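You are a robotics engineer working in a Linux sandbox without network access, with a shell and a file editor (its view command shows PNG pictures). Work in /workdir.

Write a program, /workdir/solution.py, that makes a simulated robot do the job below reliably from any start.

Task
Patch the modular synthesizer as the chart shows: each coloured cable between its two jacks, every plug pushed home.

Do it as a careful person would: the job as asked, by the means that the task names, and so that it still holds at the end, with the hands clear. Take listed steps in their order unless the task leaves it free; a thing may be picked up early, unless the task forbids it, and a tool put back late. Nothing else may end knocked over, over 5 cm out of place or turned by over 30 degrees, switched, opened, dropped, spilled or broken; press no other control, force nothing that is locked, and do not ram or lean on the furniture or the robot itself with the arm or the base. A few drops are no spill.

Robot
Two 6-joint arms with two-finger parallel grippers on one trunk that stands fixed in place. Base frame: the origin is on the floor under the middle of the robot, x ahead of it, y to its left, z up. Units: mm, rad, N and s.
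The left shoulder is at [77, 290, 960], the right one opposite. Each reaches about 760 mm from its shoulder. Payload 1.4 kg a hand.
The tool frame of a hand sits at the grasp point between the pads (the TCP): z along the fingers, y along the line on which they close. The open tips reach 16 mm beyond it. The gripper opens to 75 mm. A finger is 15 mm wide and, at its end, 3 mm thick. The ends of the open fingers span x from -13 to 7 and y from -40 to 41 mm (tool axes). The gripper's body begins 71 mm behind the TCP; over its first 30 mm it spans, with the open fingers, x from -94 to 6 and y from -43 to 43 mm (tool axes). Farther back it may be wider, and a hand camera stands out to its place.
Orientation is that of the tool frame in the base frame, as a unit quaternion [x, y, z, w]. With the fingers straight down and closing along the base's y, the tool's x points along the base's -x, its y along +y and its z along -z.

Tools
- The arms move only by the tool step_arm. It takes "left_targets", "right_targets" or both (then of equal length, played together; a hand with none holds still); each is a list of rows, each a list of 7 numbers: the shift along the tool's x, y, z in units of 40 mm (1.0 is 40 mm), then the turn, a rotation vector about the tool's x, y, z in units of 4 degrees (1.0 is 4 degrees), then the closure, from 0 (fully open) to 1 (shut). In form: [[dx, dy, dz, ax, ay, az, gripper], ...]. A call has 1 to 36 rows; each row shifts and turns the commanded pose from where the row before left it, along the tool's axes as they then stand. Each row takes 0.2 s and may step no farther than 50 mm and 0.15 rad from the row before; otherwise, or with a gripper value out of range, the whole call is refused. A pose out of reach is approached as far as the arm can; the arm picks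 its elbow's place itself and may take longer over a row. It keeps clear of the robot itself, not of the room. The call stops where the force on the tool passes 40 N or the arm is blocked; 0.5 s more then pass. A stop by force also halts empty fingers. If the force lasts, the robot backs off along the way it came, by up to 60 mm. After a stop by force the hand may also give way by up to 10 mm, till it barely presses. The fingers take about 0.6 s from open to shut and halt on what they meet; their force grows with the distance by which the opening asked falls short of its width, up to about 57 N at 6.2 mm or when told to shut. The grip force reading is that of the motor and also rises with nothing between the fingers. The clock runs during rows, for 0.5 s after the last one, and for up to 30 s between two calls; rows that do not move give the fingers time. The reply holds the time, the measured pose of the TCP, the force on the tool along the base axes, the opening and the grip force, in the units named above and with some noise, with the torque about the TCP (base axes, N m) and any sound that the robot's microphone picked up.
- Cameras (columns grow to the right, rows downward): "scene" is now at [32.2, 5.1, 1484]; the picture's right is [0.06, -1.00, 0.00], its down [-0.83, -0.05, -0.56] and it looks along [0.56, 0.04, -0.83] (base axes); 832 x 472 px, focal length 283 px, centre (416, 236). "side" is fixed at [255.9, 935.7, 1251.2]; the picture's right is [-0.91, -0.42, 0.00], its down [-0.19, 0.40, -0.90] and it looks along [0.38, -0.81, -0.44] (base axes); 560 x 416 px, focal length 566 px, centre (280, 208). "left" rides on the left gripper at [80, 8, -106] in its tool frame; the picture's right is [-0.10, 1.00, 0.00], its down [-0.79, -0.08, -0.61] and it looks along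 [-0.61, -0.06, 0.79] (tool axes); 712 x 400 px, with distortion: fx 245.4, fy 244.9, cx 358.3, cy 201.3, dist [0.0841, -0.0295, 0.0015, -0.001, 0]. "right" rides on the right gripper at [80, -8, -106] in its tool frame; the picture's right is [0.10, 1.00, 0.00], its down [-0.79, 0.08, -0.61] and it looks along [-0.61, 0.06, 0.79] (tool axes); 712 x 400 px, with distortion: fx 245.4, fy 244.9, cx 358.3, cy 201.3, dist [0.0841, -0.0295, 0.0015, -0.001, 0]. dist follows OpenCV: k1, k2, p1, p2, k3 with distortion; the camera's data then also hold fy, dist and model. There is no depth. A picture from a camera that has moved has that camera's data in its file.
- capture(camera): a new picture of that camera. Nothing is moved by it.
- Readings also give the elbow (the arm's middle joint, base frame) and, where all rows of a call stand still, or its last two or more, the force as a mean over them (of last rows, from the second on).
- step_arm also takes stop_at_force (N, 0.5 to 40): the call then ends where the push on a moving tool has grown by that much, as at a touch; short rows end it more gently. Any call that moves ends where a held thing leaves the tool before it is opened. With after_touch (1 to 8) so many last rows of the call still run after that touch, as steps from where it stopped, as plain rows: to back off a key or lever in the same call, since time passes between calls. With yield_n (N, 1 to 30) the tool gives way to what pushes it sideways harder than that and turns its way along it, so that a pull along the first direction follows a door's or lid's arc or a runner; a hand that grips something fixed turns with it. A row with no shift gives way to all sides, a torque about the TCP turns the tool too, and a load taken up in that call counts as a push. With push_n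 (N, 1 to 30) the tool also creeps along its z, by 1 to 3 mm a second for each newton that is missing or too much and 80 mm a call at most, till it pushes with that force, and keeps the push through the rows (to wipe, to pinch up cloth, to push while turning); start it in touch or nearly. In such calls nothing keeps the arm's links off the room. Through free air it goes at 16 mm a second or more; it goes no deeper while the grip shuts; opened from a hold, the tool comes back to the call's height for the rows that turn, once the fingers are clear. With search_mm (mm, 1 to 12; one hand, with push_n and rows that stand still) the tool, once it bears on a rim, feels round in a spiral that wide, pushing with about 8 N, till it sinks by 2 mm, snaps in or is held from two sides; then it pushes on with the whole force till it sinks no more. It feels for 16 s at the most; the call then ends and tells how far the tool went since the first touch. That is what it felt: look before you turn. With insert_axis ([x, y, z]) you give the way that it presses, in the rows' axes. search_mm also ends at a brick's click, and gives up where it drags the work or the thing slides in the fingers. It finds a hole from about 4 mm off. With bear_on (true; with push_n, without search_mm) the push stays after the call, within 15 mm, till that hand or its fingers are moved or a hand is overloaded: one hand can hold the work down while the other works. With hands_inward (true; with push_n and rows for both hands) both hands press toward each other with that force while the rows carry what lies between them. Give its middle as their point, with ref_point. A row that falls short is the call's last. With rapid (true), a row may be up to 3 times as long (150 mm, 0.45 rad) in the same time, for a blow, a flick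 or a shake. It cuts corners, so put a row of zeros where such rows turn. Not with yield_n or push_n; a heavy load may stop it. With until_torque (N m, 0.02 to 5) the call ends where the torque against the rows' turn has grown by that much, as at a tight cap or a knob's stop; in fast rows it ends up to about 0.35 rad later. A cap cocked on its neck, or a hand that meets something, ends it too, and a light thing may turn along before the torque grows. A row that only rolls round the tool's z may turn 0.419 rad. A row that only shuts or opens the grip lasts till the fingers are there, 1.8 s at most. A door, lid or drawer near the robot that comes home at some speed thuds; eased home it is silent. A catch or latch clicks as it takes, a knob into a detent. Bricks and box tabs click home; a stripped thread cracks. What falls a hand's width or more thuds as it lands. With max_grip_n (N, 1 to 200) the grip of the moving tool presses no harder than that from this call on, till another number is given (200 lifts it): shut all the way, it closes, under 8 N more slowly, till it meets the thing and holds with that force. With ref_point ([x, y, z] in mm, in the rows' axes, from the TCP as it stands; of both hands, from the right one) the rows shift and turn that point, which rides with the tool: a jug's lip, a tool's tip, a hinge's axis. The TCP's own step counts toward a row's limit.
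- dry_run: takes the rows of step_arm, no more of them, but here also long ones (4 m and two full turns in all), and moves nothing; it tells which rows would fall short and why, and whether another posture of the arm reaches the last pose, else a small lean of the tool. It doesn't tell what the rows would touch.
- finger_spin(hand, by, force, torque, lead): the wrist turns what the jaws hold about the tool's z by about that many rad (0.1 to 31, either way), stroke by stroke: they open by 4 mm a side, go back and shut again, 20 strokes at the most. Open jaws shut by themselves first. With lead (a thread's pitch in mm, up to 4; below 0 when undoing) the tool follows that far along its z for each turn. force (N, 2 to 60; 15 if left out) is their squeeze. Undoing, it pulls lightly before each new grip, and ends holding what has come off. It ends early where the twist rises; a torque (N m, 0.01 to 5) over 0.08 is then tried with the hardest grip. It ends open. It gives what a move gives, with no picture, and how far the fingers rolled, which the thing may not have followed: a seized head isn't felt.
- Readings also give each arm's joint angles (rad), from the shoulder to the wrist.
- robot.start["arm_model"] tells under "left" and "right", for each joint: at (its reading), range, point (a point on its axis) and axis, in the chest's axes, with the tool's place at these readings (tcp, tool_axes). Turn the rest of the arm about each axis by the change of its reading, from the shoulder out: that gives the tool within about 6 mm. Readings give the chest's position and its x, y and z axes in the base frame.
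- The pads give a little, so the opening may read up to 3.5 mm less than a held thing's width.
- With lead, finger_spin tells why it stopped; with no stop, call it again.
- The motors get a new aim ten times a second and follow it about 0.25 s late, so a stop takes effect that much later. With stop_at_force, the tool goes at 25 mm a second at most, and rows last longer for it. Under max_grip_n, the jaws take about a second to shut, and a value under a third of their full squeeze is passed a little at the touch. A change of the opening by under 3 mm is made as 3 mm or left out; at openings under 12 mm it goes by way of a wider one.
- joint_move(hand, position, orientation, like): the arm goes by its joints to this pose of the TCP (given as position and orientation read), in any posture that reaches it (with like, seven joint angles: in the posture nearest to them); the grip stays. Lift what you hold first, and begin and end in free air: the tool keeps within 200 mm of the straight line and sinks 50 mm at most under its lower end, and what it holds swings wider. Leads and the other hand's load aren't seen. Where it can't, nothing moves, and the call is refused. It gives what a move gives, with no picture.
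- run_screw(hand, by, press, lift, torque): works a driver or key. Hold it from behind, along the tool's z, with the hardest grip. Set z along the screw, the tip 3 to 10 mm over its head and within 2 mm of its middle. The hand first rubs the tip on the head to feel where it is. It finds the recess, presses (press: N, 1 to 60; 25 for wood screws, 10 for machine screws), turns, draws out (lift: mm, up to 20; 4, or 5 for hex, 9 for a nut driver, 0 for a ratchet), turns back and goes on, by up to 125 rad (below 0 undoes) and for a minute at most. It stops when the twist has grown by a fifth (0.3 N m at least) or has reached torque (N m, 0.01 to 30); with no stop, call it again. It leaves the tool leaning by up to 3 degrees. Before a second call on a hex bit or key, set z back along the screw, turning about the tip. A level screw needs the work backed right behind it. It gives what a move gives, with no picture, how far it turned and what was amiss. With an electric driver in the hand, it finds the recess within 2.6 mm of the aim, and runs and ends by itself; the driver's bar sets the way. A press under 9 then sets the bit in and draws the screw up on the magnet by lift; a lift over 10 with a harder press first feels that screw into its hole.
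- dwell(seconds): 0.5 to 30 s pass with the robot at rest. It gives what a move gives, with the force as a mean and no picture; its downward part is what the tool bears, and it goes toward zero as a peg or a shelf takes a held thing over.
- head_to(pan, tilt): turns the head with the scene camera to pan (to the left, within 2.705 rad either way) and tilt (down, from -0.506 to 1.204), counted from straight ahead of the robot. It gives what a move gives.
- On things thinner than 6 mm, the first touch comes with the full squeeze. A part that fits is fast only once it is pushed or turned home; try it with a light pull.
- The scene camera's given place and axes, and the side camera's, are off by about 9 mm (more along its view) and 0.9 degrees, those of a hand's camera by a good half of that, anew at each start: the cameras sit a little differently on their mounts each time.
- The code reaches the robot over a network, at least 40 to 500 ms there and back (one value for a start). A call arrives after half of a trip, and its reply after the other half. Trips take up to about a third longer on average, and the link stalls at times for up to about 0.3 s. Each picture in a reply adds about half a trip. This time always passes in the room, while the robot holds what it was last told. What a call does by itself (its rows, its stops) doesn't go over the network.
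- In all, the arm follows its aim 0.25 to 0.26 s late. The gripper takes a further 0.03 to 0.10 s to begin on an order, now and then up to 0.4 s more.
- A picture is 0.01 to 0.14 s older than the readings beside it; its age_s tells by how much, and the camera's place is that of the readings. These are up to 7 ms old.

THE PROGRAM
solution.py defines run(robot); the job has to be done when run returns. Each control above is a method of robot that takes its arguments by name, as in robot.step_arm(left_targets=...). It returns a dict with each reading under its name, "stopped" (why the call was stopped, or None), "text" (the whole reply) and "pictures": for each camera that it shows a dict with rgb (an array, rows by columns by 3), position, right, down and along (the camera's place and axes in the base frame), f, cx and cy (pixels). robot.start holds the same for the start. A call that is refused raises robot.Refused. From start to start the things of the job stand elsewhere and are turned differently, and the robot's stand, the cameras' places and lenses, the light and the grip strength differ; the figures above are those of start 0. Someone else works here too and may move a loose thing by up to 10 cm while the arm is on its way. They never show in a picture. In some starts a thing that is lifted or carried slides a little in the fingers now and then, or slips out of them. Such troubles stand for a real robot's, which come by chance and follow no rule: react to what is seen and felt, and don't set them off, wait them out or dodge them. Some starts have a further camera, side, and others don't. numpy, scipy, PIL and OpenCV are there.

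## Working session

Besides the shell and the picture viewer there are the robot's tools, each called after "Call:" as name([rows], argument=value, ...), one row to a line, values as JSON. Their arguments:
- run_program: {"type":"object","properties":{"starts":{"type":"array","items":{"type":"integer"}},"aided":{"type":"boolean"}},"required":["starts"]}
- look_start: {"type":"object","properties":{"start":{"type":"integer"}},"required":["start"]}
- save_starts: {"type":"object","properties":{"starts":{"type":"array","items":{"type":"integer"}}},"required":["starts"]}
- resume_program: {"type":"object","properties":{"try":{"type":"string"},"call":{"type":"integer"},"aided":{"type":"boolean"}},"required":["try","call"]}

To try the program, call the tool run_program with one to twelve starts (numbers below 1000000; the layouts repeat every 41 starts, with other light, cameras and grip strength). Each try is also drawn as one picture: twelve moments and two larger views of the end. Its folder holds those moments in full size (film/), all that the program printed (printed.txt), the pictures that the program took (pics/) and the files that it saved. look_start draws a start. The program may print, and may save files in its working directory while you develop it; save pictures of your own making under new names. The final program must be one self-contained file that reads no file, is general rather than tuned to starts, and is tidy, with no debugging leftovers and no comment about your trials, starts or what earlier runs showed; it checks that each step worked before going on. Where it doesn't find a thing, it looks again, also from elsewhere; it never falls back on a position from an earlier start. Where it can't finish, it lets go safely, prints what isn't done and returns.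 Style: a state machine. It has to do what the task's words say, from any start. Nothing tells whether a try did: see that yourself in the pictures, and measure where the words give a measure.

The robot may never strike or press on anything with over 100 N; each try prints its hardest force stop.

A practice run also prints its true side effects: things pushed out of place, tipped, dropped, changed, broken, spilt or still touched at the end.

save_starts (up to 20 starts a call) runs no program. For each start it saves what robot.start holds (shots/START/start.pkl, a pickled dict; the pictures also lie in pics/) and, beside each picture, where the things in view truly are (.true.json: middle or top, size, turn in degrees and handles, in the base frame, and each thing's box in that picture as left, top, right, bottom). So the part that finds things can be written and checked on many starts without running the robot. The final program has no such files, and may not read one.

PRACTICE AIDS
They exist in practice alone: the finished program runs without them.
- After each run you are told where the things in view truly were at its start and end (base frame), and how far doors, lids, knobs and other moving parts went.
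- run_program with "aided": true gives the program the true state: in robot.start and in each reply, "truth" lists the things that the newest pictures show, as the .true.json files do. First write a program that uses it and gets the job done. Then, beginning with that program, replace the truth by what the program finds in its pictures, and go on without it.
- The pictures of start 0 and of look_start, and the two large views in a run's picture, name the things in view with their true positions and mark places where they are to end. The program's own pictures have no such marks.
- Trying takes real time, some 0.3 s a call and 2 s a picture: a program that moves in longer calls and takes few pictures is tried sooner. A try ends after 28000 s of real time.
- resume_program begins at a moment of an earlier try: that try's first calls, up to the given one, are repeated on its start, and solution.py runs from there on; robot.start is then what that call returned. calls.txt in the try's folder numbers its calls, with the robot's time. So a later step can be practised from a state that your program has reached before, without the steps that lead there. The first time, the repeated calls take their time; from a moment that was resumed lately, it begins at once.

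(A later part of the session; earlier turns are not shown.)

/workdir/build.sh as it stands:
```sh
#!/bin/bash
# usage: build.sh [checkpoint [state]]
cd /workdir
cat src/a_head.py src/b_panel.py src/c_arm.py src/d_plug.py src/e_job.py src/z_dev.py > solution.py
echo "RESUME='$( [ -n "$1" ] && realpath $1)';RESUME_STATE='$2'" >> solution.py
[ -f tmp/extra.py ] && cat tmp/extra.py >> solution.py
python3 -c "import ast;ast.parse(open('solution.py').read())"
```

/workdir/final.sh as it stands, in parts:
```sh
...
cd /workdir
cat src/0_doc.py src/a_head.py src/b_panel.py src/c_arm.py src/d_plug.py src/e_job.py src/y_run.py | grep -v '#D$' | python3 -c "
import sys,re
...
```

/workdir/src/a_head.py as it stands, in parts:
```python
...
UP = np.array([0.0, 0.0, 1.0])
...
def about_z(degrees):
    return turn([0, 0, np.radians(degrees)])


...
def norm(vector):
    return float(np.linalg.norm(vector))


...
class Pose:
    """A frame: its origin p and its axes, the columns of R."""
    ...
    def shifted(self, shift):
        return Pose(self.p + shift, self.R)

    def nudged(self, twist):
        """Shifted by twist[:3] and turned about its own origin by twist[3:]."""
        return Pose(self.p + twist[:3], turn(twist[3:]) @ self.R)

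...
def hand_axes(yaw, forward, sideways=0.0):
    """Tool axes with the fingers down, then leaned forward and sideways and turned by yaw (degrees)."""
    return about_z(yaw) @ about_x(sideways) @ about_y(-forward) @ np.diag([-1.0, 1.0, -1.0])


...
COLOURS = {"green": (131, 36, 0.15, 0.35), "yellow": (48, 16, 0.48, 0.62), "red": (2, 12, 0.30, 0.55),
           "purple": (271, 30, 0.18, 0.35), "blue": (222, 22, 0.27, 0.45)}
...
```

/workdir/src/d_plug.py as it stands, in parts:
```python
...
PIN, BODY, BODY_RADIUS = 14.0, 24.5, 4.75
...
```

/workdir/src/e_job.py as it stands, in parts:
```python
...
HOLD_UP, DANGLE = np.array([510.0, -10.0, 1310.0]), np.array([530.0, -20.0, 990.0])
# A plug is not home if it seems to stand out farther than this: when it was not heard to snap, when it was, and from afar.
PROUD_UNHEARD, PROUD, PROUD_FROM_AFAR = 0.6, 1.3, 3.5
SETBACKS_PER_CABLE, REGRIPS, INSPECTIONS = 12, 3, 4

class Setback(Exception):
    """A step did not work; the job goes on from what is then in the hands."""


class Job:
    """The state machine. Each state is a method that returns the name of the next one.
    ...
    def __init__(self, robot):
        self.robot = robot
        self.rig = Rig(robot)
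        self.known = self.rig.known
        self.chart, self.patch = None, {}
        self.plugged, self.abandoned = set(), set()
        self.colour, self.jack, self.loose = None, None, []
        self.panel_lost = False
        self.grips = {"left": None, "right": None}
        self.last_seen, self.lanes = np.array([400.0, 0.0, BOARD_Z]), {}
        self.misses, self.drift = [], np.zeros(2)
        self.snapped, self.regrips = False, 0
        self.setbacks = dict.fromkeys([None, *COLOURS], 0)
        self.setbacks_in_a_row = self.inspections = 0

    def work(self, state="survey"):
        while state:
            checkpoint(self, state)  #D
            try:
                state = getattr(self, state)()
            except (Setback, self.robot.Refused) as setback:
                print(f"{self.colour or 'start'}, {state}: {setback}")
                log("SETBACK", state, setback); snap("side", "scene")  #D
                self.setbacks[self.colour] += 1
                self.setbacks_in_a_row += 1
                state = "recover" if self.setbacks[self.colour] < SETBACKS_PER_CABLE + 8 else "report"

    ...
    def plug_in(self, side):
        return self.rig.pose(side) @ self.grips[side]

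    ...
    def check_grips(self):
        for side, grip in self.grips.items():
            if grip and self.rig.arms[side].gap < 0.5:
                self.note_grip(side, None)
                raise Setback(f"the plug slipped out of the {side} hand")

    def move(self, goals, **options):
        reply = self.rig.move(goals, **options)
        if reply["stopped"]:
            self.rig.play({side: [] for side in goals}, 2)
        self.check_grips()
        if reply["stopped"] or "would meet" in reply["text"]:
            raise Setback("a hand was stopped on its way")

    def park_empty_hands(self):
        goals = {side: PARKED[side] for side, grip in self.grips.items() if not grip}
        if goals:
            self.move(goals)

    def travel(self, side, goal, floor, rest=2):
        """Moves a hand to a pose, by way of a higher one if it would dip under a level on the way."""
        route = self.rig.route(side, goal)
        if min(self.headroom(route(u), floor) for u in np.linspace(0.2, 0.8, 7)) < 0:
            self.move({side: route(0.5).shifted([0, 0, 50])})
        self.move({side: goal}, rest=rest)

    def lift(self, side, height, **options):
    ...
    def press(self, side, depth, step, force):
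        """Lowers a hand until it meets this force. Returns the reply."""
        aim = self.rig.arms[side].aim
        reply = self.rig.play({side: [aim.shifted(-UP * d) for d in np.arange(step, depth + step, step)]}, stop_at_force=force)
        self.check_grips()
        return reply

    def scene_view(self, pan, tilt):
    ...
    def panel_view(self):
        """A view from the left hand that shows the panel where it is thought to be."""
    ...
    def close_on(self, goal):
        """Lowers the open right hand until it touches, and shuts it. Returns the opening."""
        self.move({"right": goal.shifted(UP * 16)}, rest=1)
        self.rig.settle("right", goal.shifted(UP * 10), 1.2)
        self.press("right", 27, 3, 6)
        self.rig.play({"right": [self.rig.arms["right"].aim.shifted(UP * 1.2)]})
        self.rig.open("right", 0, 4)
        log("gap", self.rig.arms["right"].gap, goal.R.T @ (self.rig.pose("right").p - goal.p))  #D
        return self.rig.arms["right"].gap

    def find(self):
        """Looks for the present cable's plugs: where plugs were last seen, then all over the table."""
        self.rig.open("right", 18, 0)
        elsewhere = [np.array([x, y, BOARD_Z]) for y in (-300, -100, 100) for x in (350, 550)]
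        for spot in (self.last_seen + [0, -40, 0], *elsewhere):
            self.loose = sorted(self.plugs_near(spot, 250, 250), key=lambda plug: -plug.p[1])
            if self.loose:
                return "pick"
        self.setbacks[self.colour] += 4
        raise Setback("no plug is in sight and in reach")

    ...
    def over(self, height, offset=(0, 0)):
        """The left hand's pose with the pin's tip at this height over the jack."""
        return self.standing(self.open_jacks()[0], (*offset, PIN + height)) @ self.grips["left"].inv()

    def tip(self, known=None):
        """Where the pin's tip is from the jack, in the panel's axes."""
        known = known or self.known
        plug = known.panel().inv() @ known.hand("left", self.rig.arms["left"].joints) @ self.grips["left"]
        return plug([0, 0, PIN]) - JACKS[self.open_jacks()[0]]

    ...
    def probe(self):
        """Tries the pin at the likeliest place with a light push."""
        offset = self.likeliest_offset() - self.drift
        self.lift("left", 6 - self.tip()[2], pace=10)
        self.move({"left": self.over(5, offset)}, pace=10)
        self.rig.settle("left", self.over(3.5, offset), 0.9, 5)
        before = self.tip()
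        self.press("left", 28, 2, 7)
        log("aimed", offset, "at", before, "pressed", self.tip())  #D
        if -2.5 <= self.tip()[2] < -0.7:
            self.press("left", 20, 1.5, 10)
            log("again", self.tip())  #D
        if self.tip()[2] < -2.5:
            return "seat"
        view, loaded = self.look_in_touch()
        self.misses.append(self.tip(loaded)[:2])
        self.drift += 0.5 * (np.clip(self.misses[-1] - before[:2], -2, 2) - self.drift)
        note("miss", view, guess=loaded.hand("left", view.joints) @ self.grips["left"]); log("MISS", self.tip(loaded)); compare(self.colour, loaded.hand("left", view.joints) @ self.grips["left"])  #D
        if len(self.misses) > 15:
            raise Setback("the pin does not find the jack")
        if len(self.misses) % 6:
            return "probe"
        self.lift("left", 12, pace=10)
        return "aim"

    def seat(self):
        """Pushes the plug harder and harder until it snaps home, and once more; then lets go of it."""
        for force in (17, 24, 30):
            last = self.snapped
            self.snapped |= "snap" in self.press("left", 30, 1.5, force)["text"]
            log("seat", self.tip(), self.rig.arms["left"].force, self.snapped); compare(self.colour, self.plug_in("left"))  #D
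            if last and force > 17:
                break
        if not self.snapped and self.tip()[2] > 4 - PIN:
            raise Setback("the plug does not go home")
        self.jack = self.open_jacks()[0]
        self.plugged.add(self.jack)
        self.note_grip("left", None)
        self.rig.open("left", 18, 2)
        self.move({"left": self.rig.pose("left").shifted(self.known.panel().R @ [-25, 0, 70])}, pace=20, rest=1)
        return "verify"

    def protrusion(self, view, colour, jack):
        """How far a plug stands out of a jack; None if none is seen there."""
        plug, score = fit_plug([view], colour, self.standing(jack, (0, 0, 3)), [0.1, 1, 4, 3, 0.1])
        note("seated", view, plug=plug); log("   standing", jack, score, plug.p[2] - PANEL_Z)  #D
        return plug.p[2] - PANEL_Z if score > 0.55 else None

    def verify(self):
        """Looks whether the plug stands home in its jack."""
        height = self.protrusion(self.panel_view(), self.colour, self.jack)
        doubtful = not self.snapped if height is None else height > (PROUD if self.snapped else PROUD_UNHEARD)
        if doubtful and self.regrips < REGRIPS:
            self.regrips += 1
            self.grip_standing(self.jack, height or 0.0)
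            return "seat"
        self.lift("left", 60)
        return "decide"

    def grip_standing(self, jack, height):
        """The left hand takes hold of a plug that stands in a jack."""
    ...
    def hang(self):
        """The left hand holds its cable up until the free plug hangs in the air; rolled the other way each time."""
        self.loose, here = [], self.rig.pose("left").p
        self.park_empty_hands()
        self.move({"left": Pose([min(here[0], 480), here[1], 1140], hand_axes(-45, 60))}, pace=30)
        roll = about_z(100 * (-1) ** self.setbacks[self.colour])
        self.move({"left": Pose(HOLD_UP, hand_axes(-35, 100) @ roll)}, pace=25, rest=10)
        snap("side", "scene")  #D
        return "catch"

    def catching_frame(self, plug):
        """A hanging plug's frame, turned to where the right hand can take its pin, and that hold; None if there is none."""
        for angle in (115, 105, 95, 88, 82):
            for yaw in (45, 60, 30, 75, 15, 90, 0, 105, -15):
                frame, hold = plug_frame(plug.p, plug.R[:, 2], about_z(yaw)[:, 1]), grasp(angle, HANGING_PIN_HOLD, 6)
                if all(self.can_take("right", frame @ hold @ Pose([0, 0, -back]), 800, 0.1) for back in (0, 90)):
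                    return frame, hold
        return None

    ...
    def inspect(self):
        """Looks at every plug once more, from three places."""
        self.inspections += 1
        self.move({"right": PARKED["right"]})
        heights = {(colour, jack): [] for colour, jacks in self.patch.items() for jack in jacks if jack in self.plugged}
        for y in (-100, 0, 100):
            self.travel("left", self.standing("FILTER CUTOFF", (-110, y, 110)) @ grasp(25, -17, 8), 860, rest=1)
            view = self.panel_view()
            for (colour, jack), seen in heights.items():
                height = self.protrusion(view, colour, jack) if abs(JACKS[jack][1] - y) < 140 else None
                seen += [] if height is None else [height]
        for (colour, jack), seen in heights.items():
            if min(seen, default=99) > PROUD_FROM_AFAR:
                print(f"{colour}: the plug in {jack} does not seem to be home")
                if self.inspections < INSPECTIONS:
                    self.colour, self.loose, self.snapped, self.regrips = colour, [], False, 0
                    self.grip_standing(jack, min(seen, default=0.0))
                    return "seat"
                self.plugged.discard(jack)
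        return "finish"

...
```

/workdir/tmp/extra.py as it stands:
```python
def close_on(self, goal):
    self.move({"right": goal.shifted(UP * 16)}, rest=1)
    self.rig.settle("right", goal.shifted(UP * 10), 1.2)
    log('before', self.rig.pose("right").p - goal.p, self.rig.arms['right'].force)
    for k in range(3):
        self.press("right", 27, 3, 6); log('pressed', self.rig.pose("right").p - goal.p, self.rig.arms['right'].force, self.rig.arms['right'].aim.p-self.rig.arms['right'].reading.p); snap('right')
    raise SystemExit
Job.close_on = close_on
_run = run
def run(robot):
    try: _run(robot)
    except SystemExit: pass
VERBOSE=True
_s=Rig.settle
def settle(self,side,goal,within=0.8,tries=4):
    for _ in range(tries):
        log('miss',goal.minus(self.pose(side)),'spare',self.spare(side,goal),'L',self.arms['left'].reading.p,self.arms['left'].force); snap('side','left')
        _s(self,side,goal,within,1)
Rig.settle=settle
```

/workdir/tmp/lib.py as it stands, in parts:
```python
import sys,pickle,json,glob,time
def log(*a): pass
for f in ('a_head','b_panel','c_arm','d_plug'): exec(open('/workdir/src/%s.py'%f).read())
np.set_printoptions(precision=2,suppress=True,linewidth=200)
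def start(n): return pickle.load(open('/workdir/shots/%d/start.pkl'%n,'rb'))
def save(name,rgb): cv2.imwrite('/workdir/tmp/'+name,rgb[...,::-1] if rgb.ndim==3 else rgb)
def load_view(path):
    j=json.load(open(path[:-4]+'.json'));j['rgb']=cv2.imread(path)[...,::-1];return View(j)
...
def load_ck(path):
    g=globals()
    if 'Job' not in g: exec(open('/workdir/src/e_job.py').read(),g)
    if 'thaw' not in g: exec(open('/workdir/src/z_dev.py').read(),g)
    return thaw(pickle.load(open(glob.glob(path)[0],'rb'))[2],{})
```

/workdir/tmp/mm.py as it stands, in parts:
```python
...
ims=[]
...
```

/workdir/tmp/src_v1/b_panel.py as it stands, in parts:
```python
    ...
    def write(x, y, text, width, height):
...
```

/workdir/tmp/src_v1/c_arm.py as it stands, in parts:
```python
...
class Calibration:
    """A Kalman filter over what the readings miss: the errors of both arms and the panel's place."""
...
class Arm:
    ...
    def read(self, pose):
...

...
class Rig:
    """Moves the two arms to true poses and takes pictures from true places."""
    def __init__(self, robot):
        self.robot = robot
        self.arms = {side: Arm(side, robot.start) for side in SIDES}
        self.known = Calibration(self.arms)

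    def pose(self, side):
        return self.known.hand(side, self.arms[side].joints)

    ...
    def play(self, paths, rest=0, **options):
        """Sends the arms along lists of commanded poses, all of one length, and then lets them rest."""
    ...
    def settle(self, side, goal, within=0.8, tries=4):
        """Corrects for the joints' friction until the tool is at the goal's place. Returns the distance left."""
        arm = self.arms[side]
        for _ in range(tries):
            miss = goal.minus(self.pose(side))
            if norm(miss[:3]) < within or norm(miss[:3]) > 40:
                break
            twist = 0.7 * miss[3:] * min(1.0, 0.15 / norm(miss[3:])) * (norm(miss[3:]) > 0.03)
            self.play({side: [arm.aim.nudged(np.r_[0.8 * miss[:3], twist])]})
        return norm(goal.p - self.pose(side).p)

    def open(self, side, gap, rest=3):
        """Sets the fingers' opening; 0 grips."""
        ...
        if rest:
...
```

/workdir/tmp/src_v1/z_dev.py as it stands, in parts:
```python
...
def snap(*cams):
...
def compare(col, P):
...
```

Call:
resume_program(try="032_start2071", call=60)

```text
start 2071: the program ran to its end; ended at 132 s after 21 calls; force stops 0; side effects: modular board is still touched; modular green a is still touched; modular green cable is still touched; picture: runs/036_start2071/film.png
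truly, at the start (base frame, mm): yellow synth cable middle [551.0, 29.0, 751.0]; yellow mini plug middle [440.0, 49.0, 754.0], turned -91.0 degrees; yellow mini plug middle [439.0, 13.0, 754.0], turned -91.0 degrees; red synth cable middle [549.0, -41.0, 751.0]; red mini plug middle [439.0, -21.0, 754.0], turned -91.0 degrees; red mini plug middle [438.0, -57.0, 754.0], turned -91.0 degrees; blue synth cable middle [547.0, -181.0, 751.0]; blue mini plug middle [437.0, -161.0, 754.0], turned -91.0 degrees; blue mini plug middle [436.0, -197.0, 754.0], turned -91.0 degrees; green synth cable middle [552.0, 99.0, 751.0]; green mini plug middle [441.0, 119.0, 754.0], turned -91.0 degrees; green mini plug middle [440.0, 83.0, 754.0], turned -91.0 degrees; purple synth cable middle [548.0, -111.0, 751.0]; purple mini plug middle [438.0, -91.0, 754.0], turned -91.0 degrees; purple mini plug middle [437.0, -127.0, 754.0], turned -91.0 degrees; modular gain knob middle [477.0, 201.0, 796.0], turned to 218.0 degrees (shut 0.0, open 270.0)
truly, at the end (base frame, mm): yellow synth cable middle [551.0, 29.0, 751.0]; yellow mini plug middle [440.0, 49.0, 754.0], turned -91.0 degrees; yellow mini plug middle [439.0, 13.0, 754.0], turned -91.0 degrees; red synth cable middle [549.0, -41.0, 751.0]; red mini plug middle [439.0, -21.0, 754.0], turned -91.0 degrees; red mini plug middle [438.0, -57.0, 754.0], turned -91.0 degrees; blue synth cable middle [547.0, -181.0, 751.0]; blue mini plug middle [437.0, -161.0, 754.0], turned -91.0 degrees; blue mini plug middle [436.0, -197.0, 754.0], turned -91.0 degrees; green synth cable middle [569.0, 185.0, 797.0]; green mini plug middle [504.0, 192.0, 848.0], turned -23.0 degrees; green mini plug middle [468.0, 99.0, 754.0], turned -57.0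 degrees; purple synth cable middle [548.0, -111.0, 751.0]; purple mini plug middle [438.0, -91.0, 754.0], turned -91.0 degrees; purple mini plug middle [437.0, -127.0, 754.0], turned -91.0 degrees; modular gain knob middle [477.0, 201.0, 796.0], turned to 218.0 degrees (shut 0.0, open 270.0)
truly, parts that move: modular gain knob turns from 0 (shut) to 270 (open) degrees: 218 at the start, 218 to 218 on the way, 218 at the end
```

```bash
cd /workdir && cut -c1-200 runs/036_start2071/log.txt; G=0.7 python3 tmp/show.py 36:2071 64 65 2 1.4
```

```text
[60 t0 w0] ===== pick green
[61 t120 w3]      lag ('r', [0.2, 1.6, -5.1], [0.4, -0.3, 0.8], [0.5, 1.5, -0.7])
[62 t120 w4]    lying [464.45 103.2  753.99] -147.74 0.98 True
[62 t120 w4]    lying [504.24 133.99 754.  ] -151.49 0.52 True
[62 t120 w4]    lying [569.97 174.72 754.  ] -156.67 0.47 False
[63 t122 w7]      lag ('r', [2.8, 2.7, 1.8], [0.9, -0.4, 0.6], [-3.0, -3.1, 1.1])
[63 t122 w7] miss [-2.83 -2.8  -7.51 -0.02  0.01 -0.01] spare 0.63 L [507.2 202.1 856.5] [0.1 0.6 1. ]
[66 t124 w9]      lag ('r', [-1.2, -1.7, -1.3], [-0.4, 0.7, 0.4], [1.1, 1.4, 0.5])
[66 t124 w9] miss [ 3.    3.46  0.71  0.   -0.01 -0.01] spare 0.63 L [507.2 202.  856.5] [-0.2  0.5  0.1]
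[69 t125 w11]      lag ('r', [0.7, 1.2, 1.4], [0.5, -0.2, 0.5], [-2.5, -4.2, 0.4])
[69 t125 w11] miss [-1.44 -2.31 -2.04 -0.01  0.   -0.01] spare 0.63 L [507.2 202.  856.4] [-0.4  0.7  0.8]
[72 t126 w13]      lag ('r', [-0.2, 0.1, -0.7], [0.0, 0.4, 0.4], [0.4, 0.8, -0.7])
[72 t126 w13] miss [ 0.74  0.76  1.41 -0.   -0.01 -0.01] spare 0.63 L [507.1 202.  856.4] [ 0.3 -0.2  0.3]
[75 t127 w15]      lag ('r', [-1.3, -1.2, -2.5], [-0.1, 0.5, 0.3], [-0.2, -0.4, -0.9])
[75 t127 w15] before [-1.25 -1.47  7.95] [-0.2 -0.4 -0.9]
[76 t129 w16]      lag ('r', [-0.4, 0.3, 0.1], [0.1, 0.0, 0.4], [-2.9, -4.1, 0.3])
[76 t129 w16] pressed [-0.3  -0.02  4.06] [-2.9 -4.1  0.3] [ 0.39 -0.27 -0.08]
[78 t130 w18]      lag ('r', [-0.9, -0.9, -0.1], [0.0, 0.1, 0.2], [-1.2, -0.6, 3.3])
[78 t130 w18] pressed [-0.83 -1.23  3.01] [-1.2 -0.6  3.3] [0.89 0.93 0.12]
[80 t132 w20]      lag ('r', [-1.1, -0.4, -0.1], [-0.0, 0.1, 0.3], [-1.9, -0.9, 3.5])
[80 t132 w20] pressed [-1.01 -0.74  3.01] [-1.9 -0.9  3.5] [1.09 0.43 0.12]
2 (582, 1994, 3)
```

View /workdir/tmp/a.png

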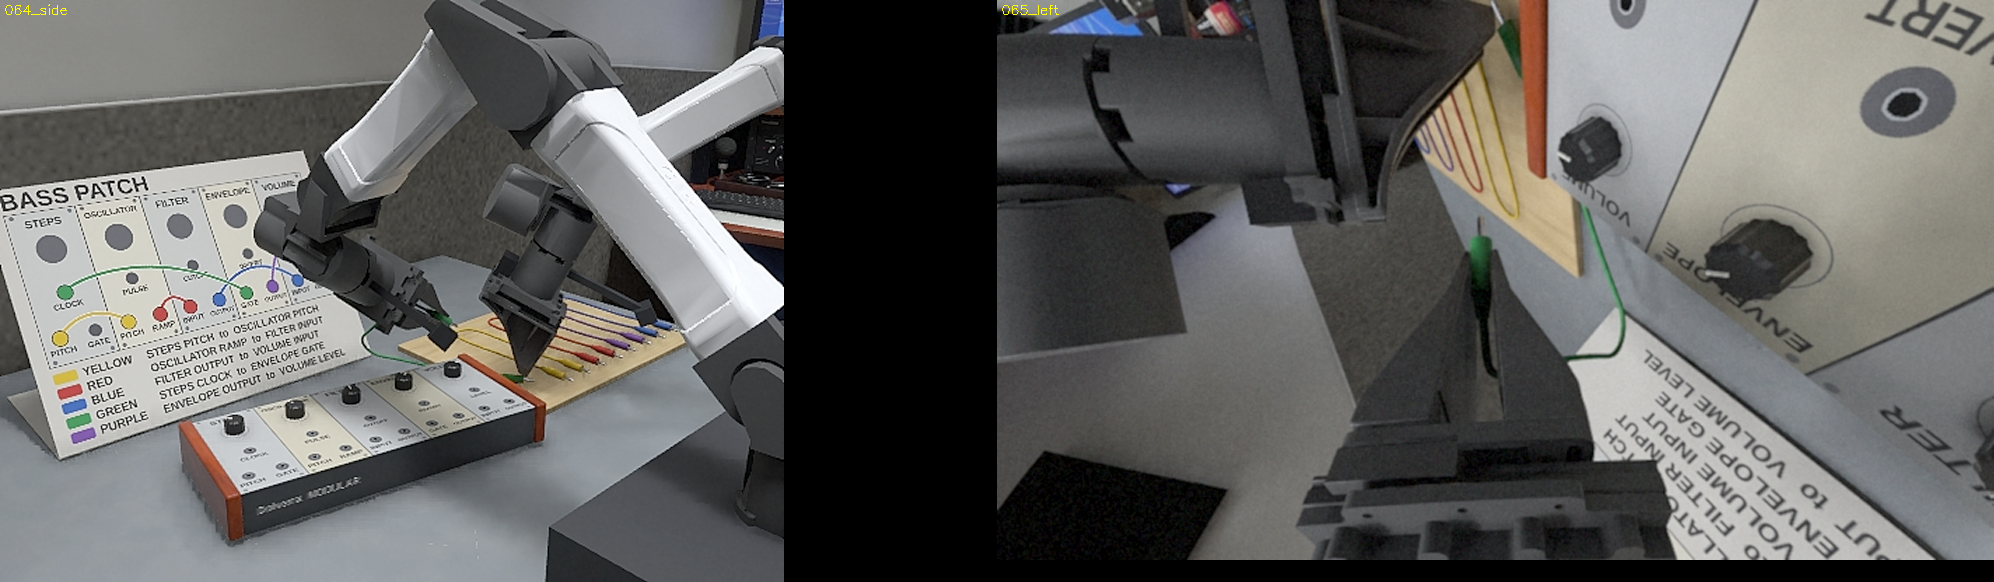

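```bash
cd /workdir && rm -f tmp/extra.py; W=150 bash tmp/L 32 9046 395 800 "aimed|MISS|TOUCH|seat |standing|SETBACK|\] aim " | awk '/aimed/{printf "%s | ", substr($0,1,5) substr($0,index($0,"pressed")); next} {print}' | cut -c1-120 | awk 'NR<=14 || NR>38'
```

```text
[395 t744] MISS [ 0.93 -0.51 -0.03]
[400 pressed [-1.57 -0.63 -0.01] | [401 t752] MISS [-1.56 -0.32 -0.03]
[406 pressed [ 0.18 -0.5 -0.32] | [407 t760] MISS [ 0.17 -0.57 -0.14]
[412 pressed [-1.11 1.06 -0.02] | [413 t768] MISS [-0.59 0.87 0.24]
[419 pressed [ 3.14 0.11 -0.22] | [420 t776] MISS [ 3.15 0.28 -0.2 ]
[424 t781] aim 0.84 [0. 0.12 0.74]
[427 t786] TOUCH [-0.9 0.04 0.8 ] [-2.91 5.83 0. ]
[432 pressed [ 2.6 -0.1 -0.68] | [433 t794] MISS [ 2.43 -0.3 -0.04]
[439 pressed [ 1.04 -0.46 -0.72] | [441 t805] MISS [ 1.29 -0.17 -0.09]
[449 pressed [ 1.1 0.45 -0.65] | [450 t816] MISS [ 1.18 0.6 -0.11]
[456 pressed [-2.98 -0.14 -0.29] | [457 t825] MISS [-3. -0.3 0.02]
[465 pressed [-3.42 1.28 -0.35] | [466 t837] MISS [-3.39 1.45 0.03]
[473 pressed [ 0.38 1.25 -0.52] | [474 t847] MISS [ 0.52 0.94 -0.03]
[478 t852] aim 0.78 [0. 0.36 0.69]
[635 pressed [-3.96 -2.17 -0.66] | [636 t1066] MISS [-3.52 -1.96 0.12]
[641 pressed [-0.37 -1.93 -0.71] | [643 t1076] MISS [ 0.02 -2.16 0.02]
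[651 pressed [-2.41 1. -0.81] | [653 t1089] MISS [-2.03 2.05 -0.08]
[661 pressed [-2.68 -2.45 -0.26] | [662 t1100] MISS [-2.35 -0.97 0.04]
[662 t1100] SETBACK probe the pin does not find the jack
[671 t1114] aim 0.88 [ 0. -0.22 -0.51]
[674 t1119] TOUCH [ 1.45 -0.04 -1.29] [3.41 5.43 0. ]
[679 pressed [-1.24 -1.73 -0.88] | [681 t1129] MISS [-0.86 -1.78 -0.71]
[687 pressed [ 0.92 -0. -1.1 ] | [689 t1140] MISS [ 1.06 -0.32 -0.81]
[694 pressed [-0.99 0.62 -1.03] | [696 t1150] MISS [-0.62 0.63 -0.81]
[701 pressed [-2.21 0.52 -1.04] | [703 t1160] MISS [-1.21 0.28 -0.21]
[709 pressed [ 2.36 0.21 -0.95] | [711 t1171] MISS [ 2.46 0.49 -0.7 ]
[717 pressed [-0.2 0.44 -0.74] | [719 t1182] MISS [-0.15 0.18 -0.68]
[723 t1186] aim 0.8 [0. 0.15 0.17]
[726 t1192] TOUCH [-0.76 0.03 0.68] [-1.69 4.87 -0. ]
[731 pressed [-2.12 -1.12 -0.79] | [733 t1201] MISS [-1.79 -1.28 -0.11]
[738 pressed [-4.29 -0.12 -0.9 ] | [740 t1211] MISS [-3.84 -0.28 -0.03]
[748 pressed [-0.6 1.89 -0.79] | [750 t1224] MISS [-0.26 1.82 -0.16]
[757 pressed [-0.8 -1.65 -0.94] | [759 t1237] MISS [-0.46 -1.81 -0.26]
[765 pressed [ 2.8 -1.69 -0.51] | [766 t1246] MISS [ 3. -2.03 -0.06]
[771 pressed [ 3.33 1.58 -0.47] | [772 t1254] MISS [ 3.38 1.43 -0.01]
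[776 t1258] aim 0.74 [-0. -1.95 -5.46]
[781 t1266] TOUCH [ 6.4 -0.32 -5.43] [7.64 5.7 0. ]
[786 pressed [-0.13 -0.86 -7. ] | [786 t1274] ===== seat red
[787 t1277] seat [-0.41 -0.27 -8.7 ] [-2.4 -0.1 5.6] False
[788 t1280] seat [ -0.4 0.24 -10.8 ] [-4.4 -1.5 3.8] False
[789 t1283] seat [ -0.78 -0.12 -13.11] [-6.7 0. 14.5] False
[792 t1288] standing FILTER INPUT 0.92 -1.08
```

```bash
cd /workdir && G=0.7 python3 tmp/mm.py 4 2.6 32:9046:395:270,60,450,220 32:9046:424:270,60,450,220 32:9046:427:270,60,450,220 32:9046:671:270,60,450,220 32:9046:776:270,60,450,220 32:9046:792:270,60,450,220 32:9046:719:270,60,450,220 32:9046:781:270,60,450,220;  W=150 bash tmp/L 32 9046 789 1200 "standing FILTER IN|seat |===== insp" | tail -12
```

```text
[961 t1592] seat [ -0.93 -0.29 -14.19] [-2.4 0. 4.5] True
[962 t1595] seat [ -1.13 -0.38 -14.7 ] [-1.5 0.5 7.4] True
[1020 t1705] ===== seat blue
[1021 t1709] seat [ -0.07 0.6 -14.66] [-3.4 0. 3.5] True
[1022 t1712] seat [ -0.17 0.59 -14.96] [-3.1 -0.3 5.1] True
[1062 t1782] ===== seat blue
[1063 t1785] seat [ -0.35 -0.06 -14.61] [-2.8 0.1 3.2] True
[1064 t1788] seat [ -0.47 -1.03 -14.61] [-3.2 1.4 5.6] True
[1068 t1796] ===== inspect blue
[1071 t1802] standing FILTER INPUT 0.73 -0.77
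[1073 t1805] standing FILTER INPUT 0.93 -0.69
[1075 t1809] standing FILTER INPUT 0.79 2.51
```

View /workdir/tmp/a.png

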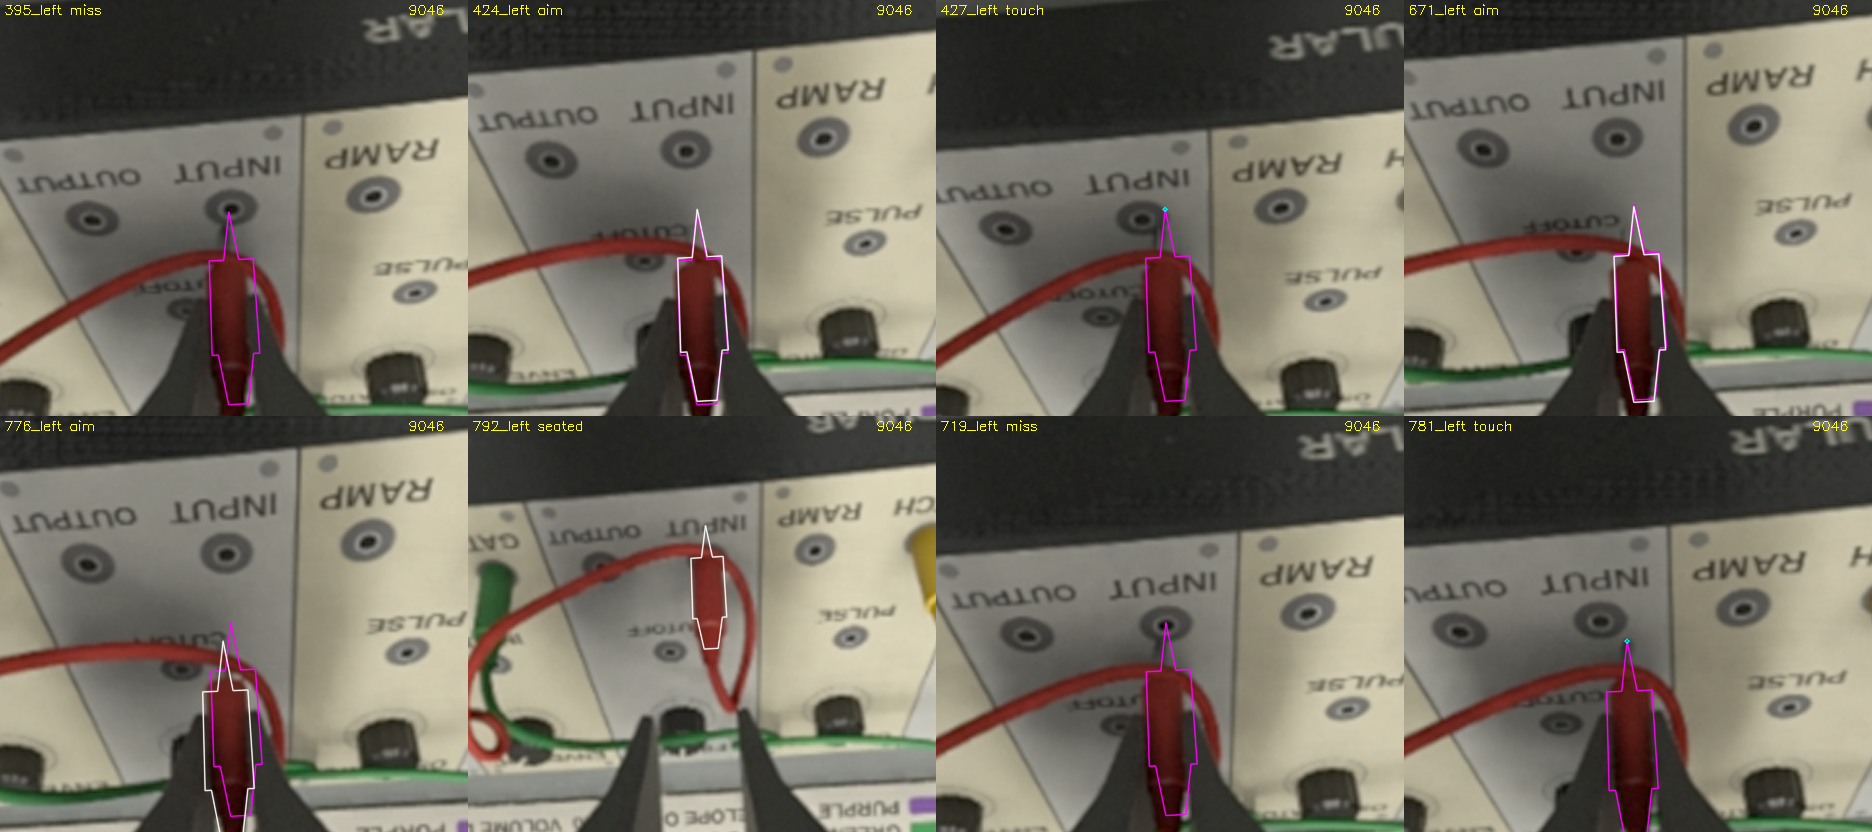

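```bash
cd /workdir && cp -r src tmp/src_v2 && python3 - <<'EOF'
import re
def sub(path, a, b):
    s=open(path).read(); assert s.count(a)==1,(a,s.count(a)); open(path,'w').write(s.replace(a,b))
E='src/e_job.py'; C='src/c_arm.py'
sub(C,'''        self.known = Calibration(self.arms)
''','''        self.known = Calibration(self.arms)
        self.heard_snap = False
''')
sub(C,'''                                        **options)
            for side, arm''','''                                        **options)
            self.heard_snap |= "snap" in reply["text"]
            for side, arm''')
sub(C,'''            self.play({side: [arm.aim.nudged(np.r_[0.8 * miss[:3], twist])]})
''','''            shares = np.linspace(0, 1, 2 + min(int(norm(miss[:3]) / 3), 3))[1:]
            self.play({side: [arm.aim.nudged(share * np.r_[0.8 * miss[:3], twist]) for share in shares]})
''')
sub(E,'''# A plug is not home if it seems to stand out farther than this: when it was not heard to snap, when it was, and from afar.
PROUD_UNHEARD, PROUD, PROUD_FROM_AFAR = 0.6, 1.3, 3.5
SETBACKS_PER_CABLE, REGRIPS, INSPECTIONS = 12, 3, 4''','''# A plug is pushed again if it seems to stand out farther than this: from close by, and from afar.
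PROUD, PROUD_FROM_AFAR = 1.3, 3.5
SETBACKS_PER_CABLE, REGRIPS, INSPECTIONS = 20, 2, 4''')
sub(E,'''        self.snapped, self.regrips = False, 0
        self.setbacks = dict.fromkeys([None, *COLOURS], 0)
        self.setbacks_in_a_row = self.inspections = 0''','''        self.setbacks = dict.fromkeys([None, *COLOURS], 0)
        self.setbacks_in_a_row = self.regrips = self.inspections = 0''')
sub(E,'''        self.press("right", 27, 3, 6)
''','''        for depth in (27, 12, 12):
            self.press("right", depth, 3, 6)
            if self.rig.pose("right").p[2] < goal.p[2] + 3.8:
                break
''')
sub(E,'''        self.move(goals)
        self.move({"left": self.over(70, (-15, 0))}, pace=25, rest=1)
        self.panel_view()
        self.misses, self.snapped, self.regrips = [], False, 0
''','''        self.move(goals)
        if self.setbacks_in_a_row:
            # Lifted high and brought in from the front, the plug sheds a cable that has hooked round its pin.
            for height in (250, 70):
                self.move({"left": self.over(height, (-60, -20))}, pace=25, rest=3)
        self.move({"left": self.over(70, (-15, 0))}, pace=25, rest=1)
        self.panel_view()
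        self.misses, self.regrips, rig.heard_snap = [], 0, False
''')
sub(E,'''            last = self.snapped
            self.snapped |= "snap" in self.press("left", 30, 1.5, force)["text"]
            log("seat", self.tip(), self.rig.arms["left"].force, self.snapped); compare(self.colour, self.plug_in("left"))  #D
            if last and force > 17:
                break
        if not self.snapped and self.tip()[2] > 4 - PIN:
            raise Setback("the plug does not go home")
''','''            home = self.rig.heard_snap
            self.press("left", 30, 1.5, force)
            log("seat", self.tip(), self.rig.arms["left"].force, self.rig.heard_snap); compare(self.colour, self.plug_in("left"))  #D
            if home and force > 17:
                break
        if not self.rig.heard_snap:
            raise Setback("the plug does not snap home")
''')
sub(E,'''        doubtful = not self.snapped if height is None else height > (PROUD if self.snapped else PROUD_UNHEARD)
        if doubtful and self.regrips < REGRIPS:
            self.regrips += 1
            self.grip_standing(self.jack, height or 0.0)
''','''        if height and height > PROUD and self.regrips < REGRIPS:
            self.regrips += 1
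            self.grip_standing(self.jack, height)
''')
sub(E,'''self.colour, self.loose, self.snapped, self.regrips = colour, [], False, 0''','''self.colour, self.loose, self.regrips, self.rig.heard_snap = colour, [], 0, True''')
sub(E,'''        """Lowers a hand until it meets this force. Returns the reply."""
        aim = self.rig.arms[side].aim
        reply = self.rig.play({side: [aim.shifted(-UP * d) for d in np.arange(step, depth + step, step)]}, stop_at_force=force)
        self.check_grips()
        return reply
''','''        """Lowers a hand until it meets this force."""
        aim = self.rig.arms[side].aim
        self.rig.play({side: [aim.shifted(-UP * d) for d in np.arange(step, depth + step, step)]}, stop_at_force=force)
        self.check_grips()
''')
sub(E,'(115, 105, 95, 88, 82)','(115, 105, 95, 88)')
sub(E,'''until the free plug hangs in the air; rolled the other way each time."""''','''until the free plug hangs in the air; turned another way each time."""''')
sub(E,'''        roll = about_z(100 * (-1) ** self.setbacks[self.colour])
        self.move({"left": Pose(HOLD_UP, hand_axes(-35, 100) @ roll)}, pace=25, rest=10)''','''        yaw, roll = ((-35, 100), (-35, -100), (-80, 100), (-80, -100))[self.setbacks_in_a_row % 4]
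        self.move({"left": Pose(HOLD_UP, hand_axes(yaw, 100) @ about_z(roll))}, pace=25, rest=10)''')
EOF
grep -n "snapped" src/*.py; for r in 024 025 026 031 032; do echo $r $(cat runs/${r}_start*/log.txt 2>/dev/null| grep -c "===== seat") $(cat runs/${r}_start*/log.txt 2>/dev/null| grep "heard:.*snap" | grep -oE "stop_at_force': [0-9]+|\{\}" | sort | uniq -c); done; ls runs/032_start9046/ck_{51,66}*; cat tmp/lib.py | head -20
```

```text
024 37 29 stop_at_force': 17 3 stop_at_force': 25
025 80 80 stop_at_force': 17
026 110 107 stop_at_force': 17 3 stop_at_force': 25
031 40 37 stop_at_force': 17 2 stop_at_force': 25
032 98 90 stop_at_force': 17
runs/032_start9046/ck_513_recover.pk
runs/032_start9046/ck_514_carry.pk
runs/032_start9046/ck_514_decide.pk
runs/032_start9046/ck_517_aim.pk
runs/032_start9046/ck_664_recover.pk
runs/032_start9046/ck_665_carry.pk
runs/032_start9046/ck_665_decide.pk
runs/032_start9046/ck_668_aim.pk
import sys,pickle,json,glob,time
def log(*a): pass
for f in ('a_head','b_panel','c_arm','d_plug'): exec(open('/workdir/src/%s.py'%f).read())
np.set_printoptions(precision=2,suppress=True,linewidth=200)
def start(n): return pickle.load(open('/workdir/shots/%d/start.pkl'%n,'rb'))
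def save(name,rgb): cv2.imwrite('/workdir/tmp/'+name,rgb[...,::-1] if rgb.ndim==3 else rgb)
def load_view(path):
    j=json.load(open(path[:-4]+'.json'));j['rgb']=cv2.imread(path)[...,::-1];return View(j)
def draw_plug(im,view,P,k=1,col=(255,255,255)):
    a=P.R[:,2];n=unit(np.cross(a,P.p-view.pose.p))
    pts=[(14,0),(0,1.7),(0,5),(-BODY,5),(-BODY,3.7),(-36,2),(-36,-2),(-BODY,-3.7),(-BODY,-5),(0,-5),(0,-1.7)]
    px=(view.project(np.array([P.p+s*a+r*n for s,r in pts]))+.5)*k-.5
    cv2.polylines(im,[np.round(px*16).astype(np.int32)],True,col,1,cv2.LINE_AA,4)
def load_ck(path):
    g=globals()
    if 'Job' not in g: exec(open('/workdir/src/e_job.py').read(),g)
    if 'thaw' not in g: exec(open('/workdir/src/z_dev.py').read(),g)
    return thaw(pickle.load(open(glob.glob(path)[0],'rb'))[2],{})
```

```bash
cd /workdir && cat > tmp/sub.py <<'EOF'
def sub(path, a, b):
    s=open(path).read(); assert s.count(a)==1,(a,s.count(a)); open(path,'w').write(s.replace(a,b))
E='/workdir/src/e_job.py'; C='/workdir/src/c_arm.py'; D='/workdir/src/d_plug.py'; A='/workdir/src/a_head.py'; B='/workdir/src/b_panel.py'
EOF
python3 - <<'EOF'
exec(open('tmp/sub.py').read())
sub(E,'''        if not self.rig.heard_snap:
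''','''        if not self.rig.heard_snap and (self.regrips or self.tip()[2] > 4 - PIN):
''')
sub(E,'''        """Looks whether the plug stands home in its jack."""
        height = self.protrusion(self.panel_view(), self.colour, self.jack)
        if height and height > PROUD and self.regrips < REGRIPS:''','''        """Takes the plug afresh for another push unless it has snapped and is seen to be home."""
        height = self.protrusion(self.panel_view(), self.colour, self.jack) or 0.0
        if not self.rig.heard_snap or height > PROUD and self.regrips < REGRIPS:''')
EOF
cat > tmp/extra.py <<'EOF'
Rig.heard_snap=False
_seat=Job.seat
def seat(self):
    r=_seat(self); snap('side','left'); return None
Job.seat=seat
_mv=Job.move
def mv(self,goals,**kw):
    _mv(self,goals,**kw)
    if kw.get('rest')==3: snap('left','side')
Job.move=mv
EOF
./build.sh runs/032_start9046/ck_514_carry.pk
```

```text
(no output)
```

Call:
resume_program(try="032_start9046", call=514)

```text
start 9046: the program ran to its end; ended at 1618 s after 495 calls; force stops 0; side effects: modular red a is still touched; picture: runs/037_start9046/film.png
truly, at the start (base frame, mm): yellow synth cable middle [494.0, -80.0, 751.0]; yellow mini plug middle [383.0, -66.0, 754.0], turned -88.0 degrees; yellow mini plug middle [384.0, -102.0, 754.0], turned -88.0 degrees; red synth cable middle [497.0, -149.0, 751.0]; red mini plug middle [385.0, -136.0, 754.0], turned -88.0 degrees; red mini plug middle [386.0, -172.0, 754.0], turned -88.0 degrees; blue synth cable middle [502.0, -289.0, 751.0]; blue mini plug middle [390.0, -276.0, 754.0], turned -88.0 degrees; blue mini plug middle [392.0, -311.0, 754.0], turned -88.0 degrees; green synth cable middle [492.0, -10.0, 751.0]; green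 mini plug middle [380.0, 4.0, 754.0], turned -88.0 degrees; green mini plug middle [381.0, -32.0, 754.0], turned -88.0 degrees; purple synth cable middle [499.0, -220.0, 751.0]; purple mini plug middle [388.0, -206.0, 754.0], turned -88.0 degrees; purple mini plug middle [389.0, -242.0, 754.0], turned -88.0 degrees; cable board middle [470.0, -151.0, 744.0], turned -88.0 degrees
truly, at the end (base frame, mm): yellow synth cable middle [487.0, 428.0, 817.0]; yellow mini plug middle [443.0, 427.0, 799.0], turned -78.0 degrees; yellow mini plug middle [443.0, 361.0, 799.0], turned -2.0 degrees; red synth cable middle [431.0, 220.0, 885.0]; red mini plug middle [436.0, 127.0, 921.0], turned 87.0 degrees; red mini plug middle [443.0, 295.0, 799.0], turned -142.0 degrees; blue synth cable middle [502.0, -289.0, 751.0]; blue mini plug middle [390.0, -276.0, 754.0], turned -88.0 degrees; blue mini plug middle [392.0, -311.0, 754.0], turned -88.0 degrees; green synth cable middle [507.0, 321.0, 816.0]; green mini plug middle [444.0, 229.0, 799.0], turned -1.0 degrees; green mini plug middle [485.0, 411.0, 799.0], turned 55.0 degrees; purple synth cable middle [499.0, -220.0, 751.0]; purple mini plug middle [388.0, -206.0, 754.0], turned -88.0 degrees; purple mini plug middle [389.0, -241.0, 754.0], turned -88.0 degrees; modular synthesizer middle [493.0, 279.0, 765.0], turned -90.0 degrees
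truly, parts that move: modular tempo knob turns from 0 (shut) to 270 (open) degrees: 70 at the start, 70 to 70 on the way, 70 at the end; modular decay knob turns from 0 (shut) to 270 (open) degrees: 181 at the start, 181 to 181 on the way, 181 at the end; modular tune knob turns from 0 (shut) to 270 (open) degrees: 107 at the start, 107 to 107 on the way, 107 at the end; modular gain knob turns from 0 (shut) to 270 (open) degrees: 218 at the start, 218 to 218 on the way, 218 at the end; modular cutoff knob turns from 0 (shut) to 270 (open) degrees: 144 at the start, 144 to 144 on the way, 144 at the end
red, probe: the pin does not find the jack
red, probe: the pin does not find the jack
red, probe: the pin does not find the jack
```

```bash
cd /workdir && grep -E "=====|SETBACK" runs/037_start9046/log.txt | grep -vE "probe red$|aim|touch|decide" | cut -c1-60 | tr '\n' ';'; ls runs/037_start9046/ | grep -E "p_5(1|2).*png"; G=0.7 python3 tmp/show.py 37:9046 514 526 3 0.9
```

```text
[514 t0 w0] ===== carry red;[649 t1085 w246] SETBACK probe the pin does not find the jac;[651 t1085 w249] ===== recover red;[652 t1090 w253] ===== carry red;[802 t1295 w530] SETBACK probe the pin does not find the jac;[804 t1295 w533] ===== recover red;[805 t1300 w536] ===== carry red;[944 t1489 w769] SETBACK probe the pin does not find the jac;[946 t1489 w772] ===== recover red;[947 t1493 w775] ===== set_down red;[953 t1508 w788] ===== present red;[954 t1512 w790] ===== take red;[962 t1524 w802] ===== hang red;[967 t1539 w818] ===== catch red;[981 t1571 w852] ===== carry red;[1003 t1605 w897] ===== seat red;p_517_left.png
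p_518_side.png
p_520_left.png
p_521_side.png
p_523_left.png
p_526_left.png
p_529_left.png
6 (748, 1923, 3)
```

View /workdir/tmp/a.png

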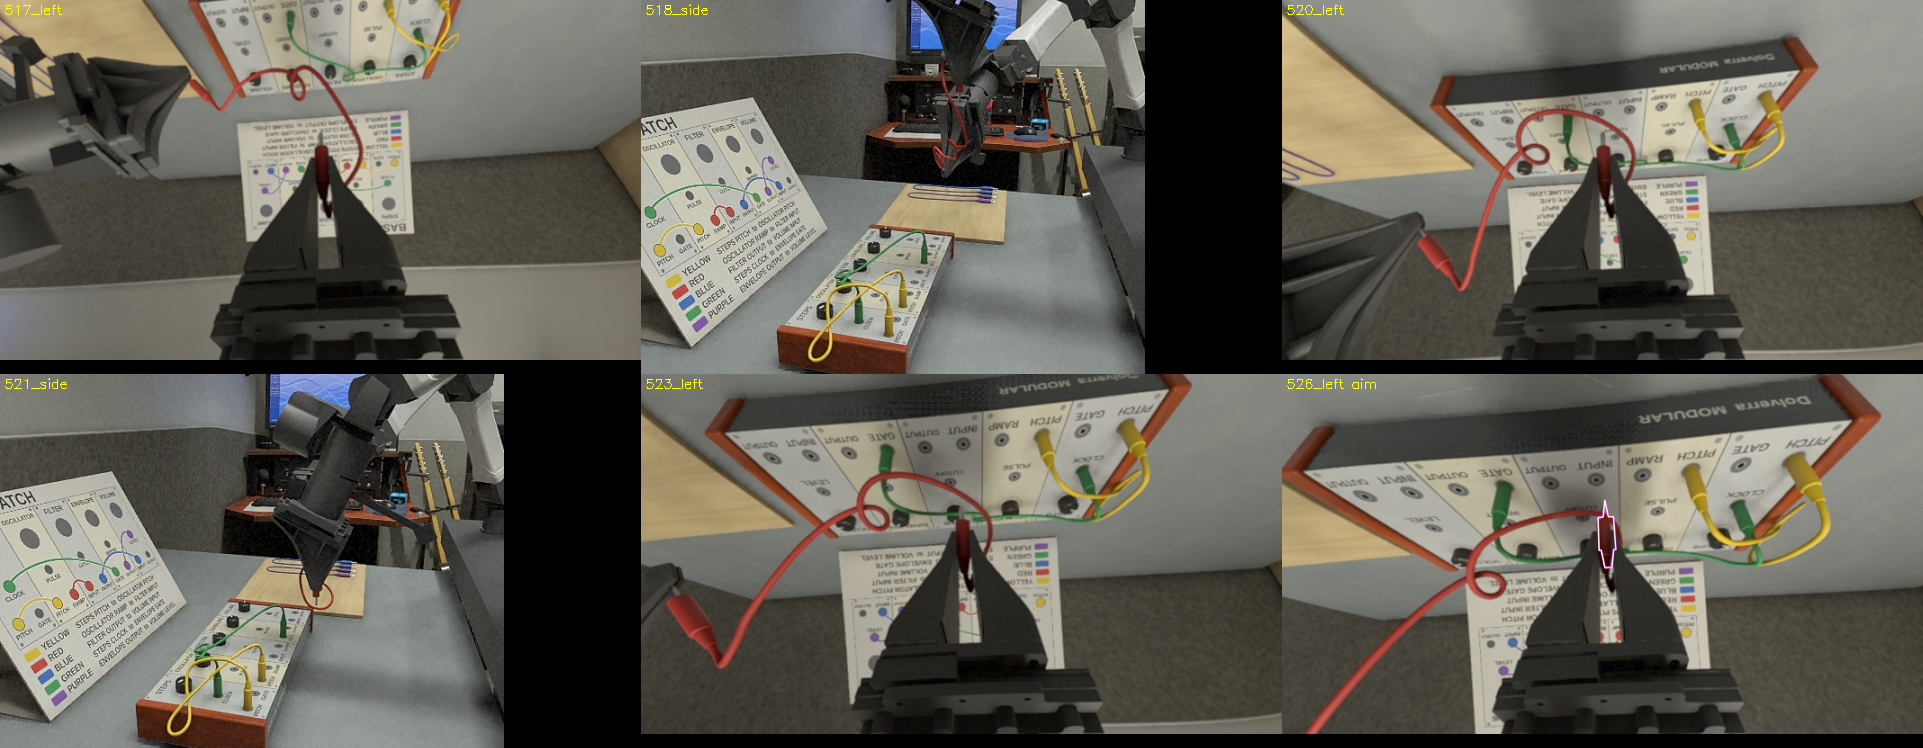

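```bash
cd /workdir && rm -f tmp/extra.py && python3 - <<'EOF'
exec(open('tmp/sub.py').read())
sub(E,'''        if self.setbacks_in_a_row:
            # Lifted high and brought in from the front, the plug sheds a cable that has hooked round its pin.
            for height in (250, 70):
                self.move({"left": self.over(height, (-60, -20))}, pace=25, rest=3)
''','')
sub(E,'''    """A step did not work; the job goes on from what is then in the hands."""
''','''    """A step did not work; the job goes on from what is then in the hands. A long attempt counts for several."""

    def __init__(self, reason, weight=1):
        super().__init__(reason)
        self.weight = weight
''')
sub(E,'''                self.setbacks[self.colour] += 1
                self.setbacks_in_a_row += 1
''','''                weight = getattr(setback, "weight", 1)
                self.setbacks[self.colour] += weight
                self.setbacks_in_a_row += weight
''')
sub(E,'''        self.setbacks[self.colour] += 4
        raise Setback("no plug is in sight and in reach")''','''        raise Setback("no plug is in sight and in reach", 5)''')
sub(E,'''raise Setback("the pin does not find the jack")''','''raise Setback("the pin does not find the jack", 2)''')
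EOF
grep -n "setbacks_in_a_row" src/e_job.py; ./build.sh; python3 -c "
import random
r=random.Random(5); L=list(range(40)); r.shuffle(L)
S=[l+41*r.randrange(400,24000) for l in L]
print(S[:12]);print(S[12:24]);print(S[24:36]);print(S[36:])"
```

```text
55:        self.setbacks_in_a_row = self.regrips = self.inspections = 0
67:                self.setbacks_in_a_row += weight
110:        self.setbacks_in_a_row = 0
229:        if any(self.grips.values()) and (self.colour in self.abandoned or self.setbacks_in_a_row > 3):
244:            return "pick" if self.loose and not self.setbacks_in_a_row else "hang"
343:        if not self.pin_grasp(plug) or self.setbacks_in_a_row > 1 and self.shift_plan(plug):
378:        self.setbacks_in_a_row = 0
649:        yaw, roll = ((-35, 100), (-35, -100), (-80, 100), (-80, -100))[self.setbacks_in_a_row % 4]
[240078, 405063, 437761, 283616, 740867, 927071, 857057, 291541, 260453, 944239, 280905, 531272]
[417827, 45374, 501637, 573820, 239363, 212142, 370817, 103900, 462234, 421260, 826660, 803876]
[20927, 817101, 927181, 967176, 470388, 105094, 432828, 493814, 427592, 662288, 952049, 440628]
[264647, 662910, 651260, 963129]
```

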